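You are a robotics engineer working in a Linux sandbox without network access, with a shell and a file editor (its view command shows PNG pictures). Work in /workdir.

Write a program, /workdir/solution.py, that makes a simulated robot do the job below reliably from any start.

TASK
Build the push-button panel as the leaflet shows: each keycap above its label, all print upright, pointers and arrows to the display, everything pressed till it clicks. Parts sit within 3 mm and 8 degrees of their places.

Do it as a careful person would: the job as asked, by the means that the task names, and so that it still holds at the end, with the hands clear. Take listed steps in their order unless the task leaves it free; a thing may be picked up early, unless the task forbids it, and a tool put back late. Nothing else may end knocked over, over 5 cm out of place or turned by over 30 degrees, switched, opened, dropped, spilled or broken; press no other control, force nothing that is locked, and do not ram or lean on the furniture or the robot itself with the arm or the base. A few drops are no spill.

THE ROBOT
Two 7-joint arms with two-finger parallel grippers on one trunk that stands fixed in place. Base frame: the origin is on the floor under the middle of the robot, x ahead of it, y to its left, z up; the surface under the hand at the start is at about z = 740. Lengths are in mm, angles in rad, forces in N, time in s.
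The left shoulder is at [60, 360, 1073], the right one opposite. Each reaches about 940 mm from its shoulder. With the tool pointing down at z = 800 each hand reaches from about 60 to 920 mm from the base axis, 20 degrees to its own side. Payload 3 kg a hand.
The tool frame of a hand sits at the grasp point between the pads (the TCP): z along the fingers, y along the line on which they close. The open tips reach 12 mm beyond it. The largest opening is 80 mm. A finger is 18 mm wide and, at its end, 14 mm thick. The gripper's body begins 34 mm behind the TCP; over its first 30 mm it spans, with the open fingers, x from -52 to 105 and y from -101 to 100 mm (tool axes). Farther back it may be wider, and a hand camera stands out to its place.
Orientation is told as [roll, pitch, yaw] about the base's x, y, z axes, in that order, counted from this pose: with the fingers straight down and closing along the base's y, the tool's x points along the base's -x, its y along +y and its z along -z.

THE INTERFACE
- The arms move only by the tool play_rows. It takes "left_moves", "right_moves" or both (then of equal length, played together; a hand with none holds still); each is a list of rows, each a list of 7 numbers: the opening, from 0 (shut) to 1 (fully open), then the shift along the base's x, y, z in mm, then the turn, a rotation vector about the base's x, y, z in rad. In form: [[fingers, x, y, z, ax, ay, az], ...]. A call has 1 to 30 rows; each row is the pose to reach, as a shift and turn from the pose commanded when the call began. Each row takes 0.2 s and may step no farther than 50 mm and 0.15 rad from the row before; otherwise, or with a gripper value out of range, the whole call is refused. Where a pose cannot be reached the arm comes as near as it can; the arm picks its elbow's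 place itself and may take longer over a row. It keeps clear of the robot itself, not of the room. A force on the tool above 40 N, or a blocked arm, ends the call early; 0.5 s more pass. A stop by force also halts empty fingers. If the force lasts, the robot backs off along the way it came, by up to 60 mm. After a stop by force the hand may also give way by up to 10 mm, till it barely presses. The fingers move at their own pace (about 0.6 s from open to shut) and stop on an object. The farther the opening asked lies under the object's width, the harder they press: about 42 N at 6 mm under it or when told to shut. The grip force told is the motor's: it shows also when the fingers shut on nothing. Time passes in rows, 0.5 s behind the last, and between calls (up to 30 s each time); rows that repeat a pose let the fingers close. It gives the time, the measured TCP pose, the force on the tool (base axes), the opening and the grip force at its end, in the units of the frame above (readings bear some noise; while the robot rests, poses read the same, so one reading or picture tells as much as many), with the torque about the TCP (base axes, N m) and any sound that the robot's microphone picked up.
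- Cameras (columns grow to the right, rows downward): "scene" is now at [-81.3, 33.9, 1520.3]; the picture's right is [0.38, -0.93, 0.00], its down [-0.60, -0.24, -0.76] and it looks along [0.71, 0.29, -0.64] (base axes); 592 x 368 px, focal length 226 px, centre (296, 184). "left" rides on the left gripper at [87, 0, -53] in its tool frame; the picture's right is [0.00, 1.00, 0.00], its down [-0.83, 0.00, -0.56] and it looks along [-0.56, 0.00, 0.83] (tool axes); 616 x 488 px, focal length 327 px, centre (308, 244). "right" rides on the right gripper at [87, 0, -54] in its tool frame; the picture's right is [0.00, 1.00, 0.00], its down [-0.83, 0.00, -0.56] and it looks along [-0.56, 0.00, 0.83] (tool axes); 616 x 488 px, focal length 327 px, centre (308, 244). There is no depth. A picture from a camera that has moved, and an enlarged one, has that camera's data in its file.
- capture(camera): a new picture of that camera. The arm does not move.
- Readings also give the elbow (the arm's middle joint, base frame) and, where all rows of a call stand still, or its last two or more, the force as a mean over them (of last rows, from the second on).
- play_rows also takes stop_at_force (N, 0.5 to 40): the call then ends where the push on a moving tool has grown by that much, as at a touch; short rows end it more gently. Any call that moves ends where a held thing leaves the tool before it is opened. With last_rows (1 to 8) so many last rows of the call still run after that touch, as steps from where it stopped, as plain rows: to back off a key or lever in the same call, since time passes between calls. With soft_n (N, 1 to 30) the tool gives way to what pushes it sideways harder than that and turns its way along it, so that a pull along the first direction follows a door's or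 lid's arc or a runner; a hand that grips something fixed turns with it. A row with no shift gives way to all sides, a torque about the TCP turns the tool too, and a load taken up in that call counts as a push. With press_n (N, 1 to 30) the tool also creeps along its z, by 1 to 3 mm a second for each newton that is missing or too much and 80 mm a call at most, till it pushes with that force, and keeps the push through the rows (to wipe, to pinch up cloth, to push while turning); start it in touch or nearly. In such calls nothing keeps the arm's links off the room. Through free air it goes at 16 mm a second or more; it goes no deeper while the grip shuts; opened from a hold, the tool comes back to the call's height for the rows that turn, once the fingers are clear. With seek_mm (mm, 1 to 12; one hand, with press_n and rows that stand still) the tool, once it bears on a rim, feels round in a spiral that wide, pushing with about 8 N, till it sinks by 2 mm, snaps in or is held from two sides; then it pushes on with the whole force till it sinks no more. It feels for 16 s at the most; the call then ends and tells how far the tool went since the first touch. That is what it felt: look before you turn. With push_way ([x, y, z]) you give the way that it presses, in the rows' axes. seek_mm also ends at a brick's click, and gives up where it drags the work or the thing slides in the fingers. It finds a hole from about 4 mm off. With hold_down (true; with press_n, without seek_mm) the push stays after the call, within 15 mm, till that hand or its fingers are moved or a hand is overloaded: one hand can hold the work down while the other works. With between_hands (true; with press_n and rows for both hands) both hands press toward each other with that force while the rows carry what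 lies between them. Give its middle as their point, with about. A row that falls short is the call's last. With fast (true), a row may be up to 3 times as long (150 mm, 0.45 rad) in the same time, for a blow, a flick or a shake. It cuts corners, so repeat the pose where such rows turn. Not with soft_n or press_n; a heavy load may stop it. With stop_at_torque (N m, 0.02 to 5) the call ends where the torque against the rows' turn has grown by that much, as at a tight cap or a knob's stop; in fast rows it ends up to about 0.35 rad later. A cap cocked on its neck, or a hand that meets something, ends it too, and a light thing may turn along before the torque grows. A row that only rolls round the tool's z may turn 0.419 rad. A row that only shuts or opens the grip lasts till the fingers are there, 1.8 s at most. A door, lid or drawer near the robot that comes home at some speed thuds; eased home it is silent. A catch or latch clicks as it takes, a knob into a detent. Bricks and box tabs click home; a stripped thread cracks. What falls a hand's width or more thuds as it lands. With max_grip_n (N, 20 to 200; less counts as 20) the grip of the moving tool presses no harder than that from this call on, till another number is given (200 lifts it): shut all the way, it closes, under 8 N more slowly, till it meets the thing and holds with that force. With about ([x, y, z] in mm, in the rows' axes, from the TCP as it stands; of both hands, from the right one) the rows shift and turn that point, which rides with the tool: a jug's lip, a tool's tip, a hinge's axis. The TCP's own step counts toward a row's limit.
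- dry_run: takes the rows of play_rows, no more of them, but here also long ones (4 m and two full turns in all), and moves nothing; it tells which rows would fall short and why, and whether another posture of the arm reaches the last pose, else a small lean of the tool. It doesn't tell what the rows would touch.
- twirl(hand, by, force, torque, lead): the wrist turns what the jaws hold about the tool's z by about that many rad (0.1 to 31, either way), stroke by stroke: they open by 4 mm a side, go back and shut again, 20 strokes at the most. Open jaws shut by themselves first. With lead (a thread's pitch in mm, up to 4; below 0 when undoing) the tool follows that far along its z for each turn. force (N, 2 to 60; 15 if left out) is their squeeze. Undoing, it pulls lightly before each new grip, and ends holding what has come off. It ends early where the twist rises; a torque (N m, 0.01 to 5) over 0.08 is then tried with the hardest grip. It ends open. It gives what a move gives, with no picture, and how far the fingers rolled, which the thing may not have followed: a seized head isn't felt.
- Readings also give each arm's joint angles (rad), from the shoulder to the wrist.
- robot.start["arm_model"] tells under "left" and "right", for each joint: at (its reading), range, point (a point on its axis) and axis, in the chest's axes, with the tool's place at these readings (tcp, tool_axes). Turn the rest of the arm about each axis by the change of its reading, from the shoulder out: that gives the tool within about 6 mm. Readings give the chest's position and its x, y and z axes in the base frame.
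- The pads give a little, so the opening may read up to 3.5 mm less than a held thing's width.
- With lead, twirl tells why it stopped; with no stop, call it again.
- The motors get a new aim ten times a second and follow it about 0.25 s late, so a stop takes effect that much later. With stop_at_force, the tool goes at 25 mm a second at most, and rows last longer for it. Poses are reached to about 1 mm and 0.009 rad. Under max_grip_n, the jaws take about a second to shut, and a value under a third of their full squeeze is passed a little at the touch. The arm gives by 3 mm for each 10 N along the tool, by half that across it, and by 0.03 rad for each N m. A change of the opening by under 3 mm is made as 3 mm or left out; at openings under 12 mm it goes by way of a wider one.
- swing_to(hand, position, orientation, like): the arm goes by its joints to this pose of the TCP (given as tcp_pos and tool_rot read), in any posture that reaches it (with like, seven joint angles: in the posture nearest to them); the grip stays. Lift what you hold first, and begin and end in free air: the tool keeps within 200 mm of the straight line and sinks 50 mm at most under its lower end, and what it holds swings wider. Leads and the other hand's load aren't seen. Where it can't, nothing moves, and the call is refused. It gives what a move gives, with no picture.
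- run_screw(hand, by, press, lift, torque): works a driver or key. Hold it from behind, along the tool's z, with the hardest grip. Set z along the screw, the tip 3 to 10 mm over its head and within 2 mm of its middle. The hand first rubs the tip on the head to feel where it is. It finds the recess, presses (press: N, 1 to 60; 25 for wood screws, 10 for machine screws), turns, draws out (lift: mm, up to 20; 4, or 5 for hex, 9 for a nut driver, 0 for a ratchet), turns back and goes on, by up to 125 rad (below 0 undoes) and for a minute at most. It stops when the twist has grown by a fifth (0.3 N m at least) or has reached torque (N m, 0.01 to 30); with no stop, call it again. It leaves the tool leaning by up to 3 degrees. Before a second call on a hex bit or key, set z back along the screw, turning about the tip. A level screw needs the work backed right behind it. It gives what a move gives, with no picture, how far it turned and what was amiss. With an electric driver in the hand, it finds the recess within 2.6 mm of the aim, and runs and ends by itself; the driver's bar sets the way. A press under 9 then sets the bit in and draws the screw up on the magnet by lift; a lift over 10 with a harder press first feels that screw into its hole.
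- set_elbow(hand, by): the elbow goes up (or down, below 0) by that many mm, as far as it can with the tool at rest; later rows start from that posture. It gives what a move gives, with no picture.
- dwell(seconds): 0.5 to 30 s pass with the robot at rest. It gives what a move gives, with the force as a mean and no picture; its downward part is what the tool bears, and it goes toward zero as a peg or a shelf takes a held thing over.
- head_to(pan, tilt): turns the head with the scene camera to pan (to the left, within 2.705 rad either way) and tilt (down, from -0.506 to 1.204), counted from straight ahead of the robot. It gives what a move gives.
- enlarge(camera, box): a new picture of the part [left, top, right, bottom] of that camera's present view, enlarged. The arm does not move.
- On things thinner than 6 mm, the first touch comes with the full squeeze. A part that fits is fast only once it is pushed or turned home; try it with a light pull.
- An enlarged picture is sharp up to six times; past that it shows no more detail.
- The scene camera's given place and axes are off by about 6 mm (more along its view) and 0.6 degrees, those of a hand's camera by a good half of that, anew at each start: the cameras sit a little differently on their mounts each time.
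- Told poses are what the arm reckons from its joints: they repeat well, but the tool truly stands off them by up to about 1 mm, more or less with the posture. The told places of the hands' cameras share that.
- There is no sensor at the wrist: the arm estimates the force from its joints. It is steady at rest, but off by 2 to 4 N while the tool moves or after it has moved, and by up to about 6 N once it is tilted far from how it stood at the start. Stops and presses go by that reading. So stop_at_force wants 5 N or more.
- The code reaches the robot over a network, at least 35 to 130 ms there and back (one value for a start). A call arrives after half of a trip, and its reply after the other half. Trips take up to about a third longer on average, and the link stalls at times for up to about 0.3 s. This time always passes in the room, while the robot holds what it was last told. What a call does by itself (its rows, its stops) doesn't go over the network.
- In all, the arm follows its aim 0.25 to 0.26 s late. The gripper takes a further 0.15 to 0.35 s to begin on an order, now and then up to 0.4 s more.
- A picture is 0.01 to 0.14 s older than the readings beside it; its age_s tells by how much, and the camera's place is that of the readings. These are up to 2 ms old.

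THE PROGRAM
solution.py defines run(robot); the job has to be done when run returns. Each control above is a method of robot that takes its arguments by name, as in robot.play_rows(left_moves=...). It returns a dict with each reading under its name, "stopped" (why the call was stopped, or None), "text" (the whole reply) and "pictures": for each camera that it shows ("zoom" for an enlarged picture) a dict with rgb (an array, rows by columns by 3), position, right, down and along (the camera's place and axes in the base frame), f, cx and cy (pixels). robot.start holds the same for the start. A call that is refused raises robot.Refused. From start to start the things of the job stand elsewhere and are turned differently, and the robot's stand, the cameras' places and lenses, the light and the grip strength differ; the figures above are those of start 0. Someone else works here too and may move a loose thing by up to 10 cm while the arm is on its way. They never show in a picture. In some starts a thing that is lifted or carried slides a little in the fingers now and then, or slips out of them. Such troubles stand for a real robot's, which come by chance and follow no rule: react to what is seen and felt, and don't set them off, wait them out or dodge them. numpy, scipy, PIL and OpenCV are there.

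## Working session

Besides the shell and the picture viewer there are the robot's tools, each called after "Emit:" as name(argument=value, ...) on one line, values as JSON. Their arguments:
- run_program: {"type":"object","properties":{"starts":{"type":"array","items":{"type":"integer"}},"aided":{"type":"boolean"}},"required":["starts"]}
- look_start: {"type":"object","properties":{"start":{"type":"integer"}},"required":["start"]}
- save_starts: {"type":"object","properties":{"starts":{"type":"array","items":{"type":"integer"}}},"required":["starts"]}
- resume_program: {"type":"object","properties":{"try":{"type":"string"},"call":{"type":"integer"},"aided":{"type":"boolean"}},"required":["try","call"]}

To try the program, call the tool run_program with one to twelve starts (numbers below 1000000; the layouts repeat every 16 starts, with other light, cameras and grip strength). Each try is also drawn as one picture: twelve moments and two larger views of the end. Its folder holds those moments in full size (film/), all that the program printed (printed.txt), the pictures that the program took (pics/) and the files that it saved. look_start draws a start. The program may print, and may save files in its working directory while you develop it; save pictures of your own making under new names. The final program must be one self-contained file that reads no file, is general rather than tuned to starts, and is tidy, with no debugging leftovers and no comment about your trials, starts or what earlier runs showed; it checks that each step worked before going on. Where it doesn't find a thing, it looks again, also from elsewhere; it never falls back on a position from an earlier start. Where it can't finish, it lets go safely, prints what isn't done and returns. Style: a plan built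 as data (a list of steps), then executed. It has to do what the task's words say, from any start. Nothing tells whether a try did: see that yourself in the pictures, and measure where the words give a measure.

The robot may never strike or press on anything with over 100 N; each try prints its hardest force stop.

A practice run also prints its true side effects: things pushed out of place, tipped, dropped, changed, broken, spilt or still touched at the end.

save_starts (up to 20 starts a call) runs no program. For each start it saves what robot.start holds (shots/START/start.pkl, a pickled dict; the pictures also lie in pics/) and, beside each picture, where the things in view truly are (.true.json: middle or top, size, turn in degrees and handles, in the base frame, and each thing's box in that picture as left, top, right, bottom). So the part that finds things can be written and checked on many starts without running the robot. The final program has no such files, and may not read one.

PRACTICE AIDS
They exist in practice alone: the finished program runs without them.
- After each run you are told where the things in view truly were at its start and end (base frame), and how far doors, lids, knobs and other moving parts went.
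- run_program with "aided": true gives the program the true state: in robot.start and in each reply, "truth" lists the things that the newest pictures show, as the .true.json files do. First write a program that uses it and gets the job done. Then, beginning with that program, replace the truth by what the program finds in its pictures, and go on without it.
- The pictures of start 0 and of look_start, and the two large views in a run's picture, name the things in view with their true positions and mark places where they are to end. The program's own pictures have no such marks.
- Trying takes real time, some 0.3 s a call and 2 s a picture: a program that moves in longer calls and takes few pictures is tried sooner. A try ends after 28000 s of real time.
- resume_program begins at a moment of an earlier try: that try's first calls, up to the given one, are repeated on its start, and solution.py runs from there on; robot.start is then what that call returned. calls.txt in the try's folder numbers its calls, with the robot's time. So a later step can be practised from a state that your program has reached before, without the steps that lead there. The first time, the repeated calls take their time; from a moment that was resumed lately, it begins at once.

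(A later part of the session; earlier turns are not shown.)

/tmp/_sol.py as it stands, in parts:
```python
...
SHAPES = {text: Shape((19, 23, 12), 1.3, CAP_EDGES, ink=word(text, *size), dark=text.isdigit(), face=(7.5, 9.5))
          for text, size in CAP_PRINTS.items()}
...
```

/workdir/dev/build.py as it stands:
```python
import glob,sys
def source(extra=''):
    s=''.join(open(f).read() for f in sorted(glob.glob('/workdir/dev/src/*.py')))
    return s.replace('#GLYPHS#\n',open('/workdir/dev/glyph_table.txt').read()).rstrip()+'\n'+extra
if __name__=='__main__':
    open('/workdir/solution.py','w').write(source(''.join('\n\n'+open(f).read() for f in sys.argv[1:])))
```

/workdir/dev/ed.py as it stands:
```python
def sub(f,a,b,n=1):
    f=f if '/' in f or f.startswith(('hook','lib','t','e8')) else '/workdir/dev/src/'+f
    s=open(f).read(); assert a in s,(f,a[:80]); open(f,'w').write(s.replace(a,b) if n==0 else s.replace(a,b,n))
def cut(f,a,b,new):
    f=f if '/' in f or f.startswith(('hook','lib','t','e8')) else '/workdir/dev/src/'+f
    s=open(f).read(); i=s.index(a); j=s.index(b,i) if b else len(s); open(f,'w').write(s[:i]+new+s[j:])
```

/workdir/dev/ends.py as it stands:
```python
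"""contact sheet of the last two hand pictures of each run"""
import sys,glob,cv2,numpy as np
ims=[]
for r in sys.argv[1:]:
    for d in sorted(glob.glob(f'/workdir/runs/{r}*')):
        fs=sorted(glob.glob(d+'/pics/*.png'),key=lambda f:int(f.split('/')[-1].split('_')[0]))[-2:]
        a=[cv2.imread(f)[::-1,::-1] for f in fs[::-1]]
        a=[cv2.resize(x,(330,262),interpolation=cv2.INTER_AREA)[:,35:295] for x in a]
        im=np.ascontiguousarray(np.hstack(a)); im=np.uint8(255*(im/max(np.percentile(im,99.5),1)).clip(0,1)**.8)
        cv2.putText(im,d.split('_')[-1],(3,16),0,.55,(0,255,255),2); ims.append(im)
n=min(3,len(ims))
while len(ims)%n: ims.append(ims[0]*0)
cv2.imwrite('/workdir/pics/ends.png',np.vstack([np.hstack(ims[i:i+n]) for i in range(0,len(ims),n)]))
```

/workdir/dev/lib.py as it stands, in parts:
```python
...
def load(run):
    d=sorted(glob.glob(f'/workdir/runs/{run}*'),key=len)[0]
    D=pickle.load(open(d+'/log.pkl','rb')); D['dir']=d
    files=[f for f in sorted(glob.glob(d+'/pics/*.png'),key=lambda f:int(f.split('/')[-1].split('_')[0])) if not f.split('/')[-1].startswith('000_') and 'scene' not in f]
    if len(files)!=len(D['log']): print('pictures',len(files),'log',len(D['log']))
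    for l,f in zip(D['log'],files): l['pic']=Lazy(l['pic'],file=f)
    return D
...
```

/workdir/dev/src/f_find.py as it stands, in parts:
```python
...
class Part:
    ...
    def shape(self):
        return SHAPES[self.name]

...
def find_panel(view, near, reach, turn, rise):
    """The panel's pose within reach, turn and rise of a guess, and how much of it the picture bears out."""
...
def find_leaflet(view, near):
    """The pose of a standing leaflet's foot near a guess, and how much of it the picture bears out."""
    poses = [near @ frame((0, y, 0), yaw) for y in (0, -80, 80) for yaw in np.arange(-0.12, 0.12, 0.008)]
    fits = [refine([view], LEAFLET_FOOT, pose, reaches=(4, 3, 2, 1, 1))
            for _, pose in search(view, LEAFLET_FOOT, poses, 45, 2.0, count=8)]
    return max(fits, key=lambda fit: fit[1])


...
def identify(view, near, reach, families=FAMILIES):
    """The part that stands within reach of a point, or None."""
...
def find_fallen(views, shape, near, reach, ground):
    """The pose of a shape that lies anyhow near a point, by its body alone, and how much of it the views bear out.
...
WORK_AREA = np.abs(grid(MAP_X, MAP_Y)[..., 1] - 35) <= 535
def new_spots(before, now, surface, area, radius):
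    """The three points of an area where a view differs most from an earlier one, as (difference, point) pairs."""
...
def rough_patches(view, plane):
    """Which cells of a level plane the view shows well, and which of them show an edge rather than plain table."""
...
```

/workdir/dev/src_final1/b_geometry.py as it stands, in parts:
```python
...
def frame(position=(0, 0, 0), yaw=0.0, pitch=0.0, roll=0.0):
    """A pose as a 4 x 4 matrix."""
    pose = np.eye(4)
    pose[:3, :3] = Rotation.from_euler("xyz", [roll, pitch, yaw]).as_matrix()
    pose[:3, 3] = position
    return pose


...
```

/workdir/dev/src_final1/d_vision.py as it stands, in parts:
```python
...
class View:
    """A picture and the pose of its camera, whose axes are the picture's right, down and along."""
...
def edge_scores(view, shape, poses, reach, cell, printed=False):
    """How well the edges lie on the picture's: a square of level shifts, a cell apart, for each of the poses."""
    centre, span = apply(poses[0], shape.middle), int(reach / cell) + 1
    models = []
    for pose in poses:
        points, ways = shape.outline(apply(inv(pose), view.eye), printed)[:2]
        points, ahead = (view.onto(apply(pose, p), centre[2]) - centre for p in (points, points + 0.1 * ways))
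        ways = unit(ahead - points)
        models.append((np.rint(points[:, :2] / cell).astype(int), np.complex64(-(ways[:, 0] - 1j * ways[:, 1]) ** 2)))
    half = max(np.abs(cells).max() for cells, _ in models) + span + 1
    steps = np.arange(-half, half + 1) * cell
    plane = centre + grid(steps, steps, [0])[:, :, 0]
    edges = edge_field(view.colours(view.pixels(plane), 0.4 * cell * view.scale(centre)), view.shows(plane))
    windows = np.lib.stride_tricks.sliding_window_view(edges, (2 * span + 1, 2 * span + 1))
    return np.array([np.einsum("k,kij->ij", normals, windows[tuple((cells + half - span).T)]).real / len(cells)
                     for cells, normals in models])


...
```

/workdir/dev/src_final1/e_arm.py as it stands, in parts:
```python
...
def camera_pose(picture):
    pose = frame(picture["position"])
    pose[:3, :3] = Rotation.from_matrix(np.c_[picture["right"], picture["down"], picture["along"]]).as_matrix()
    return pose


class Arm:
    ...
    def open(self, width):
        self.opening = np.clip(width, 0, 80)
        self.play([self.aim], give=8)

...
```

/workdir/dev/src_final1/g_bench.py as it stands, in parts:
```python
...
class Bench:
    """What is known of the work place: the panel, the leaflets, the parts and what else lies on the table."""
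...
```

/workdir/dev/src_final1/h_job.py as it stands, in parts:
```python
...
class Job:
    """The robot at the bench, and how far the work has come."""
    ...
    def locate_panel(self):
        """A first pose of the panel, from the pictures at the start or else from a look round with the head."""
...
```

```bash
cd /workdir/runs/036_start7011; ls -la . pics film 2>/dev/null | head -50; echo "--printed"; cat printed.txt; echo "--calls"; cat calls.txt; ls -ld --time-style=full-iso /workdir/runs/036*; free -m; dmesg 2>/dev/null | tail -5; cd /workdir/dev; python ends.py 036_start1001 036_start2023 036_start3019 036_start4013 036_start5008 036_start6002 036_start8004 036_start9014 036_start11016 036_start12010
```

```text
.:
total 836
drwxr-xr-x   4 agent agent   4096 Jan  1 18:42 .
drwxr-xr-x 108 agent agent   4096 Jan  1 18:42 ..
drwxr-xr-x   2 agent agent   4096 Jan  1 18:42 film
-rw-r--r--   1 agent agent 747481 Jan  1  1970 film.png
drwxr-xr-x   2 agent agent   4096 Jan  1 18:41 pics
-rw-r--r--   1 agent agent      0 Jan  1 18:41 printed.txt
-rw-r--r--   1 agent agent  89630 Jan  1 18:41 solution.py

film:
total 2888
drwxr-xr-x 2 agent agent   4096 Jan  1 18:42 .
drwxr-xr-x 4 agent agent   4096 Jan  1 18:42 ..
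-rw-r--r-- 1 agent agent 243776 Jan  1  1970 00_0s.png
-rw-r--r-- 1 agent agent 243776 Jan  1  1970 01_0s.png
-rw-r--r-- 1 agent agent 243776 Jan  1  1970 02_0s.png
-rw-r--r-- 1 agent agent 243776 Jan  1  1970 03_0s.png
-rw-r--r-- 1 agent agent 243776 Jan  1  1970 04_0s.png
-rw-r--r-- 1 agent agent 243776 Jan  1  1970 05_0s.png
-rw-r--r-- 1 agent agent 243881 Jan  1  1970 06_0s.png
-rw-r--r-- 1 agent agent 243881 Jan  1  1970 07_0s.png
-rw-r--r-- 1 agent agent 243881 Jan  1  1970 08_0s.png
-rw-r--r-- 1 agent agent 243881 Jan  1  1970 09_0s.png
-rw-r--r-- 1 agent agent 243881 Jan  1  1970 10_0s.png
-rw-r--r-- 1 agent agent 243881 Jan  1  1970 11_0s.png

pics:
total 1120
drwxr-xr-x 2 agent agent   4096 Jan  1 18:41 .
drwxr-xr-x 4 agent agent   4096 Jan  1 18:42 ..
-rw-r--r-- 1 agent agent    191 Jan  1  1970 000_left.json
-rw-r--r-- 1 agent agent 363756 Jan  1  1970 000_left.png
-rw-r--r-- 1 agent agent    193 Jan  1  1970 000_right.json
-rw-r--r-- 1 agent agent 403459 Jan  1  1970 000_right.png
-rw-r--r-- 1 agent agent    196 Jan  1  1970 000_scene.json
-rw-r--r-- 1 agent agent 352603 Jan  1  1970 000_scene.png
--printed
--calls
drwxr-xr-x 4 agent agent 4096 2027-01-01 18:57:25.452917802 +0000 /workdir/runs/036_start1001
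drwxr-xr-x 4 agent agent 4096 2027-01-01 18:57:10.488917170 +0000 /workdir/runs/036_start10015
drwxr-xr-x 4 agent agent 4096 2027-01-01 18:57:57.192919140 +0000 /workdir/runs/036_start11016
drwxr-xr-x 4 agent agent 4096 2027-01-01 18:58:08.140919602 +0000 /workdir/runs/036_start12010
drwxr-xr-x 4 agent agent 4096 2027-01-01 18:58:46.444921218 +0000 /workdir/runs/036_start2023
drwxr-xr-x 4 agent agent 4096 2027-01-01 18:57:05.356916954 +0000 /workdir/runs/036_start3019
drwxr-xr-x 4 agent agent 4096 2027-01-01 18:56:43.420916029 +0000 /workdir/runs/036_start4013
drwxr-xr-x 4 agent agent 4096 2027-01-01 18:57:19.884917567 +0000 /workdir/runs/036_start5008
drwxr-xr-x 4 agent agent 4096 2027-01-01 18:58:16.604919959 +0000 /workdir/runs/036_start6002
drwxr-xr-x 4 agent agent 4096 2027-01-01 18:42:27.088879910 +0000 /workdir/runs/036_start7011
drwxr-xr-x 4 agent agent 4096 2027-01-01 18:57:16.120917408 +0000 /workdir/runs/036_start8004
drwxr-xr-x 4 agent agent 4096 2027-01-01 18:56:11.872914698 +0000 /workdir/runs/036_start9014
               total        used        free      shared  buff/cache   available
Mem:            3984         286        3777          13          88        3697
Swap:              0           0           0cat: calls.txt: No such file or directory
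```

View /workdir/pics/ends.png

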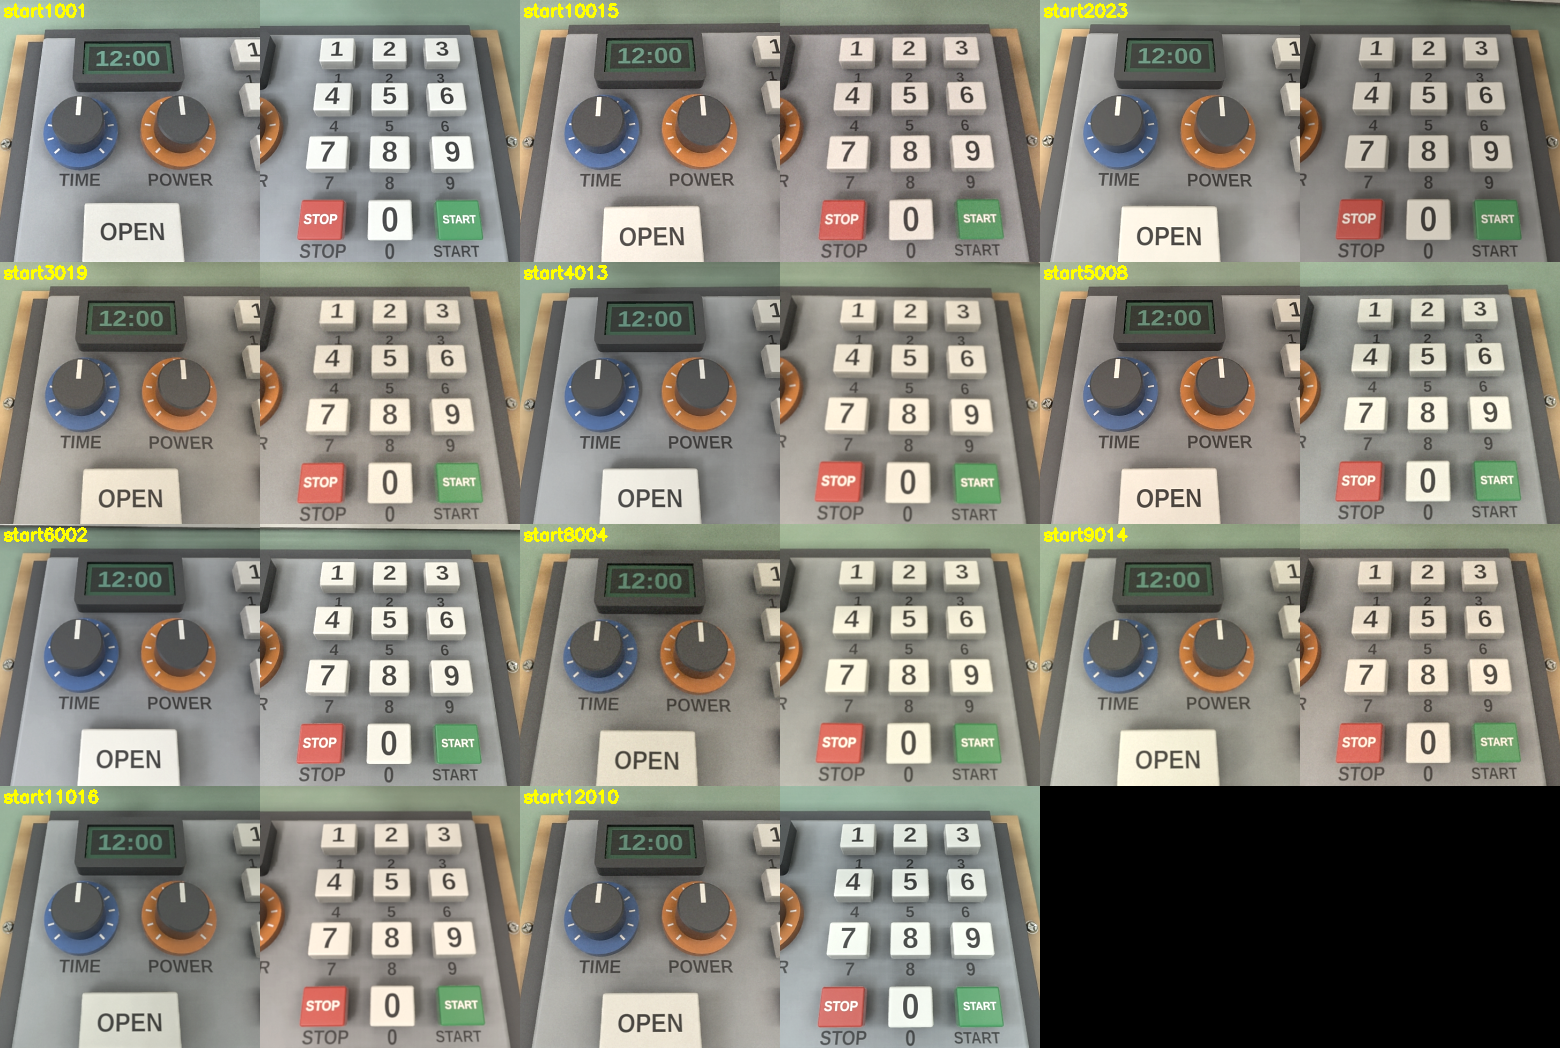

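Emit:
save_starts(starts=[7011])

```text
shots/7011: start.pkl, pics/000_scene.true.json, pics/000_right.true.json, pics/000_left.true.json
```

```bash
cd /workdir/dev; cat > t52.py <<'E'
from lib import *
import tracemalloc,sys
def m(name,f):
    tracemalloc.start(); t=time.process_time(); r=f(); pk=tracemalloc.get_traced_memory()[1]>>20; tracemalloc.stop()
    print(f'{name:14s} peak {pk:4d} MB cpu {time.process_time()-t:.1f}',r)
class R:
    start=pickle.load(open('/workdir/shots/7011/start.pkl','rb'))
j=Job(R)
m('locate',lambda:j.locate_panel()[:3,3])
P=j.locate_panel(); pic=R.start['pictures']['right']; v=View(pic,camera_pose(pic))
m('find_panel45',lambda:find_panel(v,P,45,0.045,16)[1])
m('leaflet',lambda:find_leaflet(v,P@frame((145,0,-20)))[1])
m('bench',lambda:Bench(P) and 0)
b=Bench(P)
m('rough',lambda:rough_patches(v,b.plane)[1].sum())
m('identify',lambda:getattr(identify(v,np.array([586,33,740.]),40),'name',None))
m('new_spots',lambda:len(list(new_spots(v,v,b.plane,WORK_AREA,12))))
m('fallen key',lambda:find_fallen([v,v,v],SHAPES['4'],np.array([586,33,746.]),24,b.ground)[1])
m('fallen spring',lambda:find_fallen([v,v,v],SHAPES['spring'],np.array([586,33,746.]),24,b.ground)[1])
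E
python t52.py
python - <<'E'
from ed import *
sub('d_vision.py','''    return np.array([np.einsum("k,kij->ij", normals, windows[tuple((cells + half - span).T)]).real / len(cells)
                     for cells, normals in models])
''','''    scores, batch = np.zeros((len(poses), *windows.shape[2:]), np.float32), 1 + 100_000 // span ** 2
    for score, (cells, normals) in zip(scores, models):
        for k in range(0, len(cells), batch):
            under = windows[tuple((cells[k:k + batch] + half - span).T)]
            score += np.einsum("k,kij->ij", normals[k:k + batch], under).real / len(cells)
    return scores
''')
E
echo; python t52.py; python t51.py
```

```text
locate         peak  378 MB cpu 5.4 [713.04 -45.95 760.  ]
find_panel45   peak   34 MB cpu 0.6 0.5573770491803278
leaflet        peak   37 MB cpu 0.5 0.7398843930635838
bench          peak   27 MB cpu 0.0 0
rough          peak   26 MB cpu 0.1 11743
identify       peak   13 MB cpu 0.5 None
new_spots      peak   35 MB cpu 0.1 0
fallen key     peak  133 MB cpu 13.4 0.0
fallen spring  peak  284 MB cpu 28.1 0.174860853432282

locate         peak   14 MB cpu 4.8 [713.04 -45.95 760.  ]
find_panel45   peak   10 MB cpu 0.5 0.5573770491803278
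leaflet        peak   37 MB cpu 0.5 0.7398843930635838
bench          peak   27 MB cpu 0.0 0
rough          peak   26 MB cpu 0.1 11743
identify       peak    7 MB cpu 0.5 None
new_spots      peak   35 MB cpu 0.1 0
fallen key     peak  133 MB cpu 12.7 0.0
fallen spring  peak  284 MB cpu 27.5 0.174860853432282
after import 111 MB
[713.04 -45.95 760.  ] -0.006435742195216187 cpu 4.2 peak 120 MB
```

```bash
cd /workdir/dev; python build.py; python lint.py | head -3; md5sum /workdir/solution.py; cp /workdir/solution.py final_b.py.txt; for d in /workdir/runs/036*; do [ -f $d/calls.txt ] && echo $(basename $d) captures $(grep -c capture $d/calls.txt) enlarge $(grep -c enlarge $d/calls.txt) swing $(grep -c swing $d/calls.txt); done; head -3 /workdir/runs/036_start1001/calls.txt; cat /workdir/runs/036_start1001/pics/$(ls /workdir/runs/036_start1001/pics | grep json | sed -n 30p)
```

```text
unused ['run']
edge_scores ['score', 'score']
no docstring ['camera_pose', 'errors']
09f9cb24d457cf0d01df206810278408  /workdir/solution.py
036_start1001 captures 47 enlarge 244 swing 0
036_start10015 captures 48 enlarge 217 swing 0
036_start11016 captures 48 enlarge 257 swing 0
036_start12010 captures 47 enlarge 265 swing 0
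036_start2023 captures 49 enlarge 258 swing 0
036_start3019 captures 47 enlarge 220 swing 0
036_start4013 captures 48 enlarge 242 swing 0
036_start5008 captures 48 enlarge 218 swing 0
036_start6002 captures 47 enlarge 267 swing 0
036_start8004 captures 47 enlarge 231 swing 0
036_start9014 captures 47 enlarge 215 swing 0
1 7.8 s play_rows
2 10.1 s play_rows
3 10.1 s capture
{"position": [688.7, -93.6, 925.8], "right": [0.1403, -0.9901, 0.0007], "down": [-0.9892, -0.1402, 0.0443], "along": [-0.0437, -0.0069, -0.999], "f": 926.5, "cx": 641.4, "cy": 306.4, "age_s": 0.033}
```

Emit:
run_program(starts=[7011])

```text
start 7011: the program ran to its end; ended at 837 s after 714 calls; force stops 0; side effects: none; picture: runs/038_start7011/film.png
truly, at the start (base frame, mm): time dial ring middle [524.0, -168.0, 744.0], turned 128.0 degrees; power dial ring middle [816.0, 348.0, 744.0], turned -100.0 degrees; button spring middle [639.0, 371.0, 746.0], turned -110.0 degrees; seven keycap middle [554.0, -88.0, 746.0], turned 7.0 degrees; start keycap middle [730.0, -388.0, 746.0], turned 21.0 degrees; two keycap middle [776.0, -237.0, 746.0], turned 74.0 degrees; four keycap middle [586.0, 33.0, 746.0], turned -22.0 degrees; nine keycap middle [891.0, -313.0, 746.0], turned 152.0 degrees; zero keycap middle [671.0, -234.0, 746.0], turned -158.0 degrees; stop keycap middle [562.0, -319.0, 746.0], turned 81.0 degrees; one keycap middle [595.0, -28.0, 746.0], turned -47.0 degrees; six keycap middle [616.0, -244.0, 746.0], turned -50.0 degrees; three keycap middle [736.0, -318.0, 746.0], turned 171.0 degrees; eight keycap middle [691.0, -310.0, 746.0], turned -32.0 degrees; five keycap middle [501.0, -311.0, 746.0], turned -79.0 degrees; pointer knob middle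 [576.0, 307.0, 749.0], turned -144.0 degrees
truly, at the end (base frame, mm): time dial ring middle [717.0, 47.0, 764.0], turned -90.0 degrees; power dial ring middle [717.0, -13.0, 764.0], turned -90.0 degrees; seven keycap middle [702.0, -69.0, 769.0], turned -90.0 degrees; start keycap middle [667.0, -141.0, 769.0], turned -90.0 degrees; two keycap middle [772.0, -105.0, 769.0], turned -90.0 degrees; four keycap middle [737.0, -69.0, 769.0], turned -90.0 degrees; nine keycap middle [702.0, -141.0, 769.0], turned -89.0 degrees; zero keycap middle [667.0, -105.0, 769.0], turned -90.0 degrees; stop keycap middle [667.0, -69.0, 769.0], turned -90.0 degrees; one keycap middle [772.0, -69.0, 769.0], turned -90.0 degrees; six keycap middle [737.0, -141.0, 769.0], turned -90.0 degrees; three keycap middle [772.0, -141.0, 769.0], turned -89.0 degrees; pointer knob middle [717.0, -13.0, 778.0], turned -90.0 degrees; pointer knob middle [717.0, 47.0, 778.0], turned -90.0 degrees; clock display middle [768.0, 17.0, 766.0], turned -90.0 degrees; display bezel middle [768.0, 17.0, 767.0], turned 90.0 degrees
The panel is built.
```

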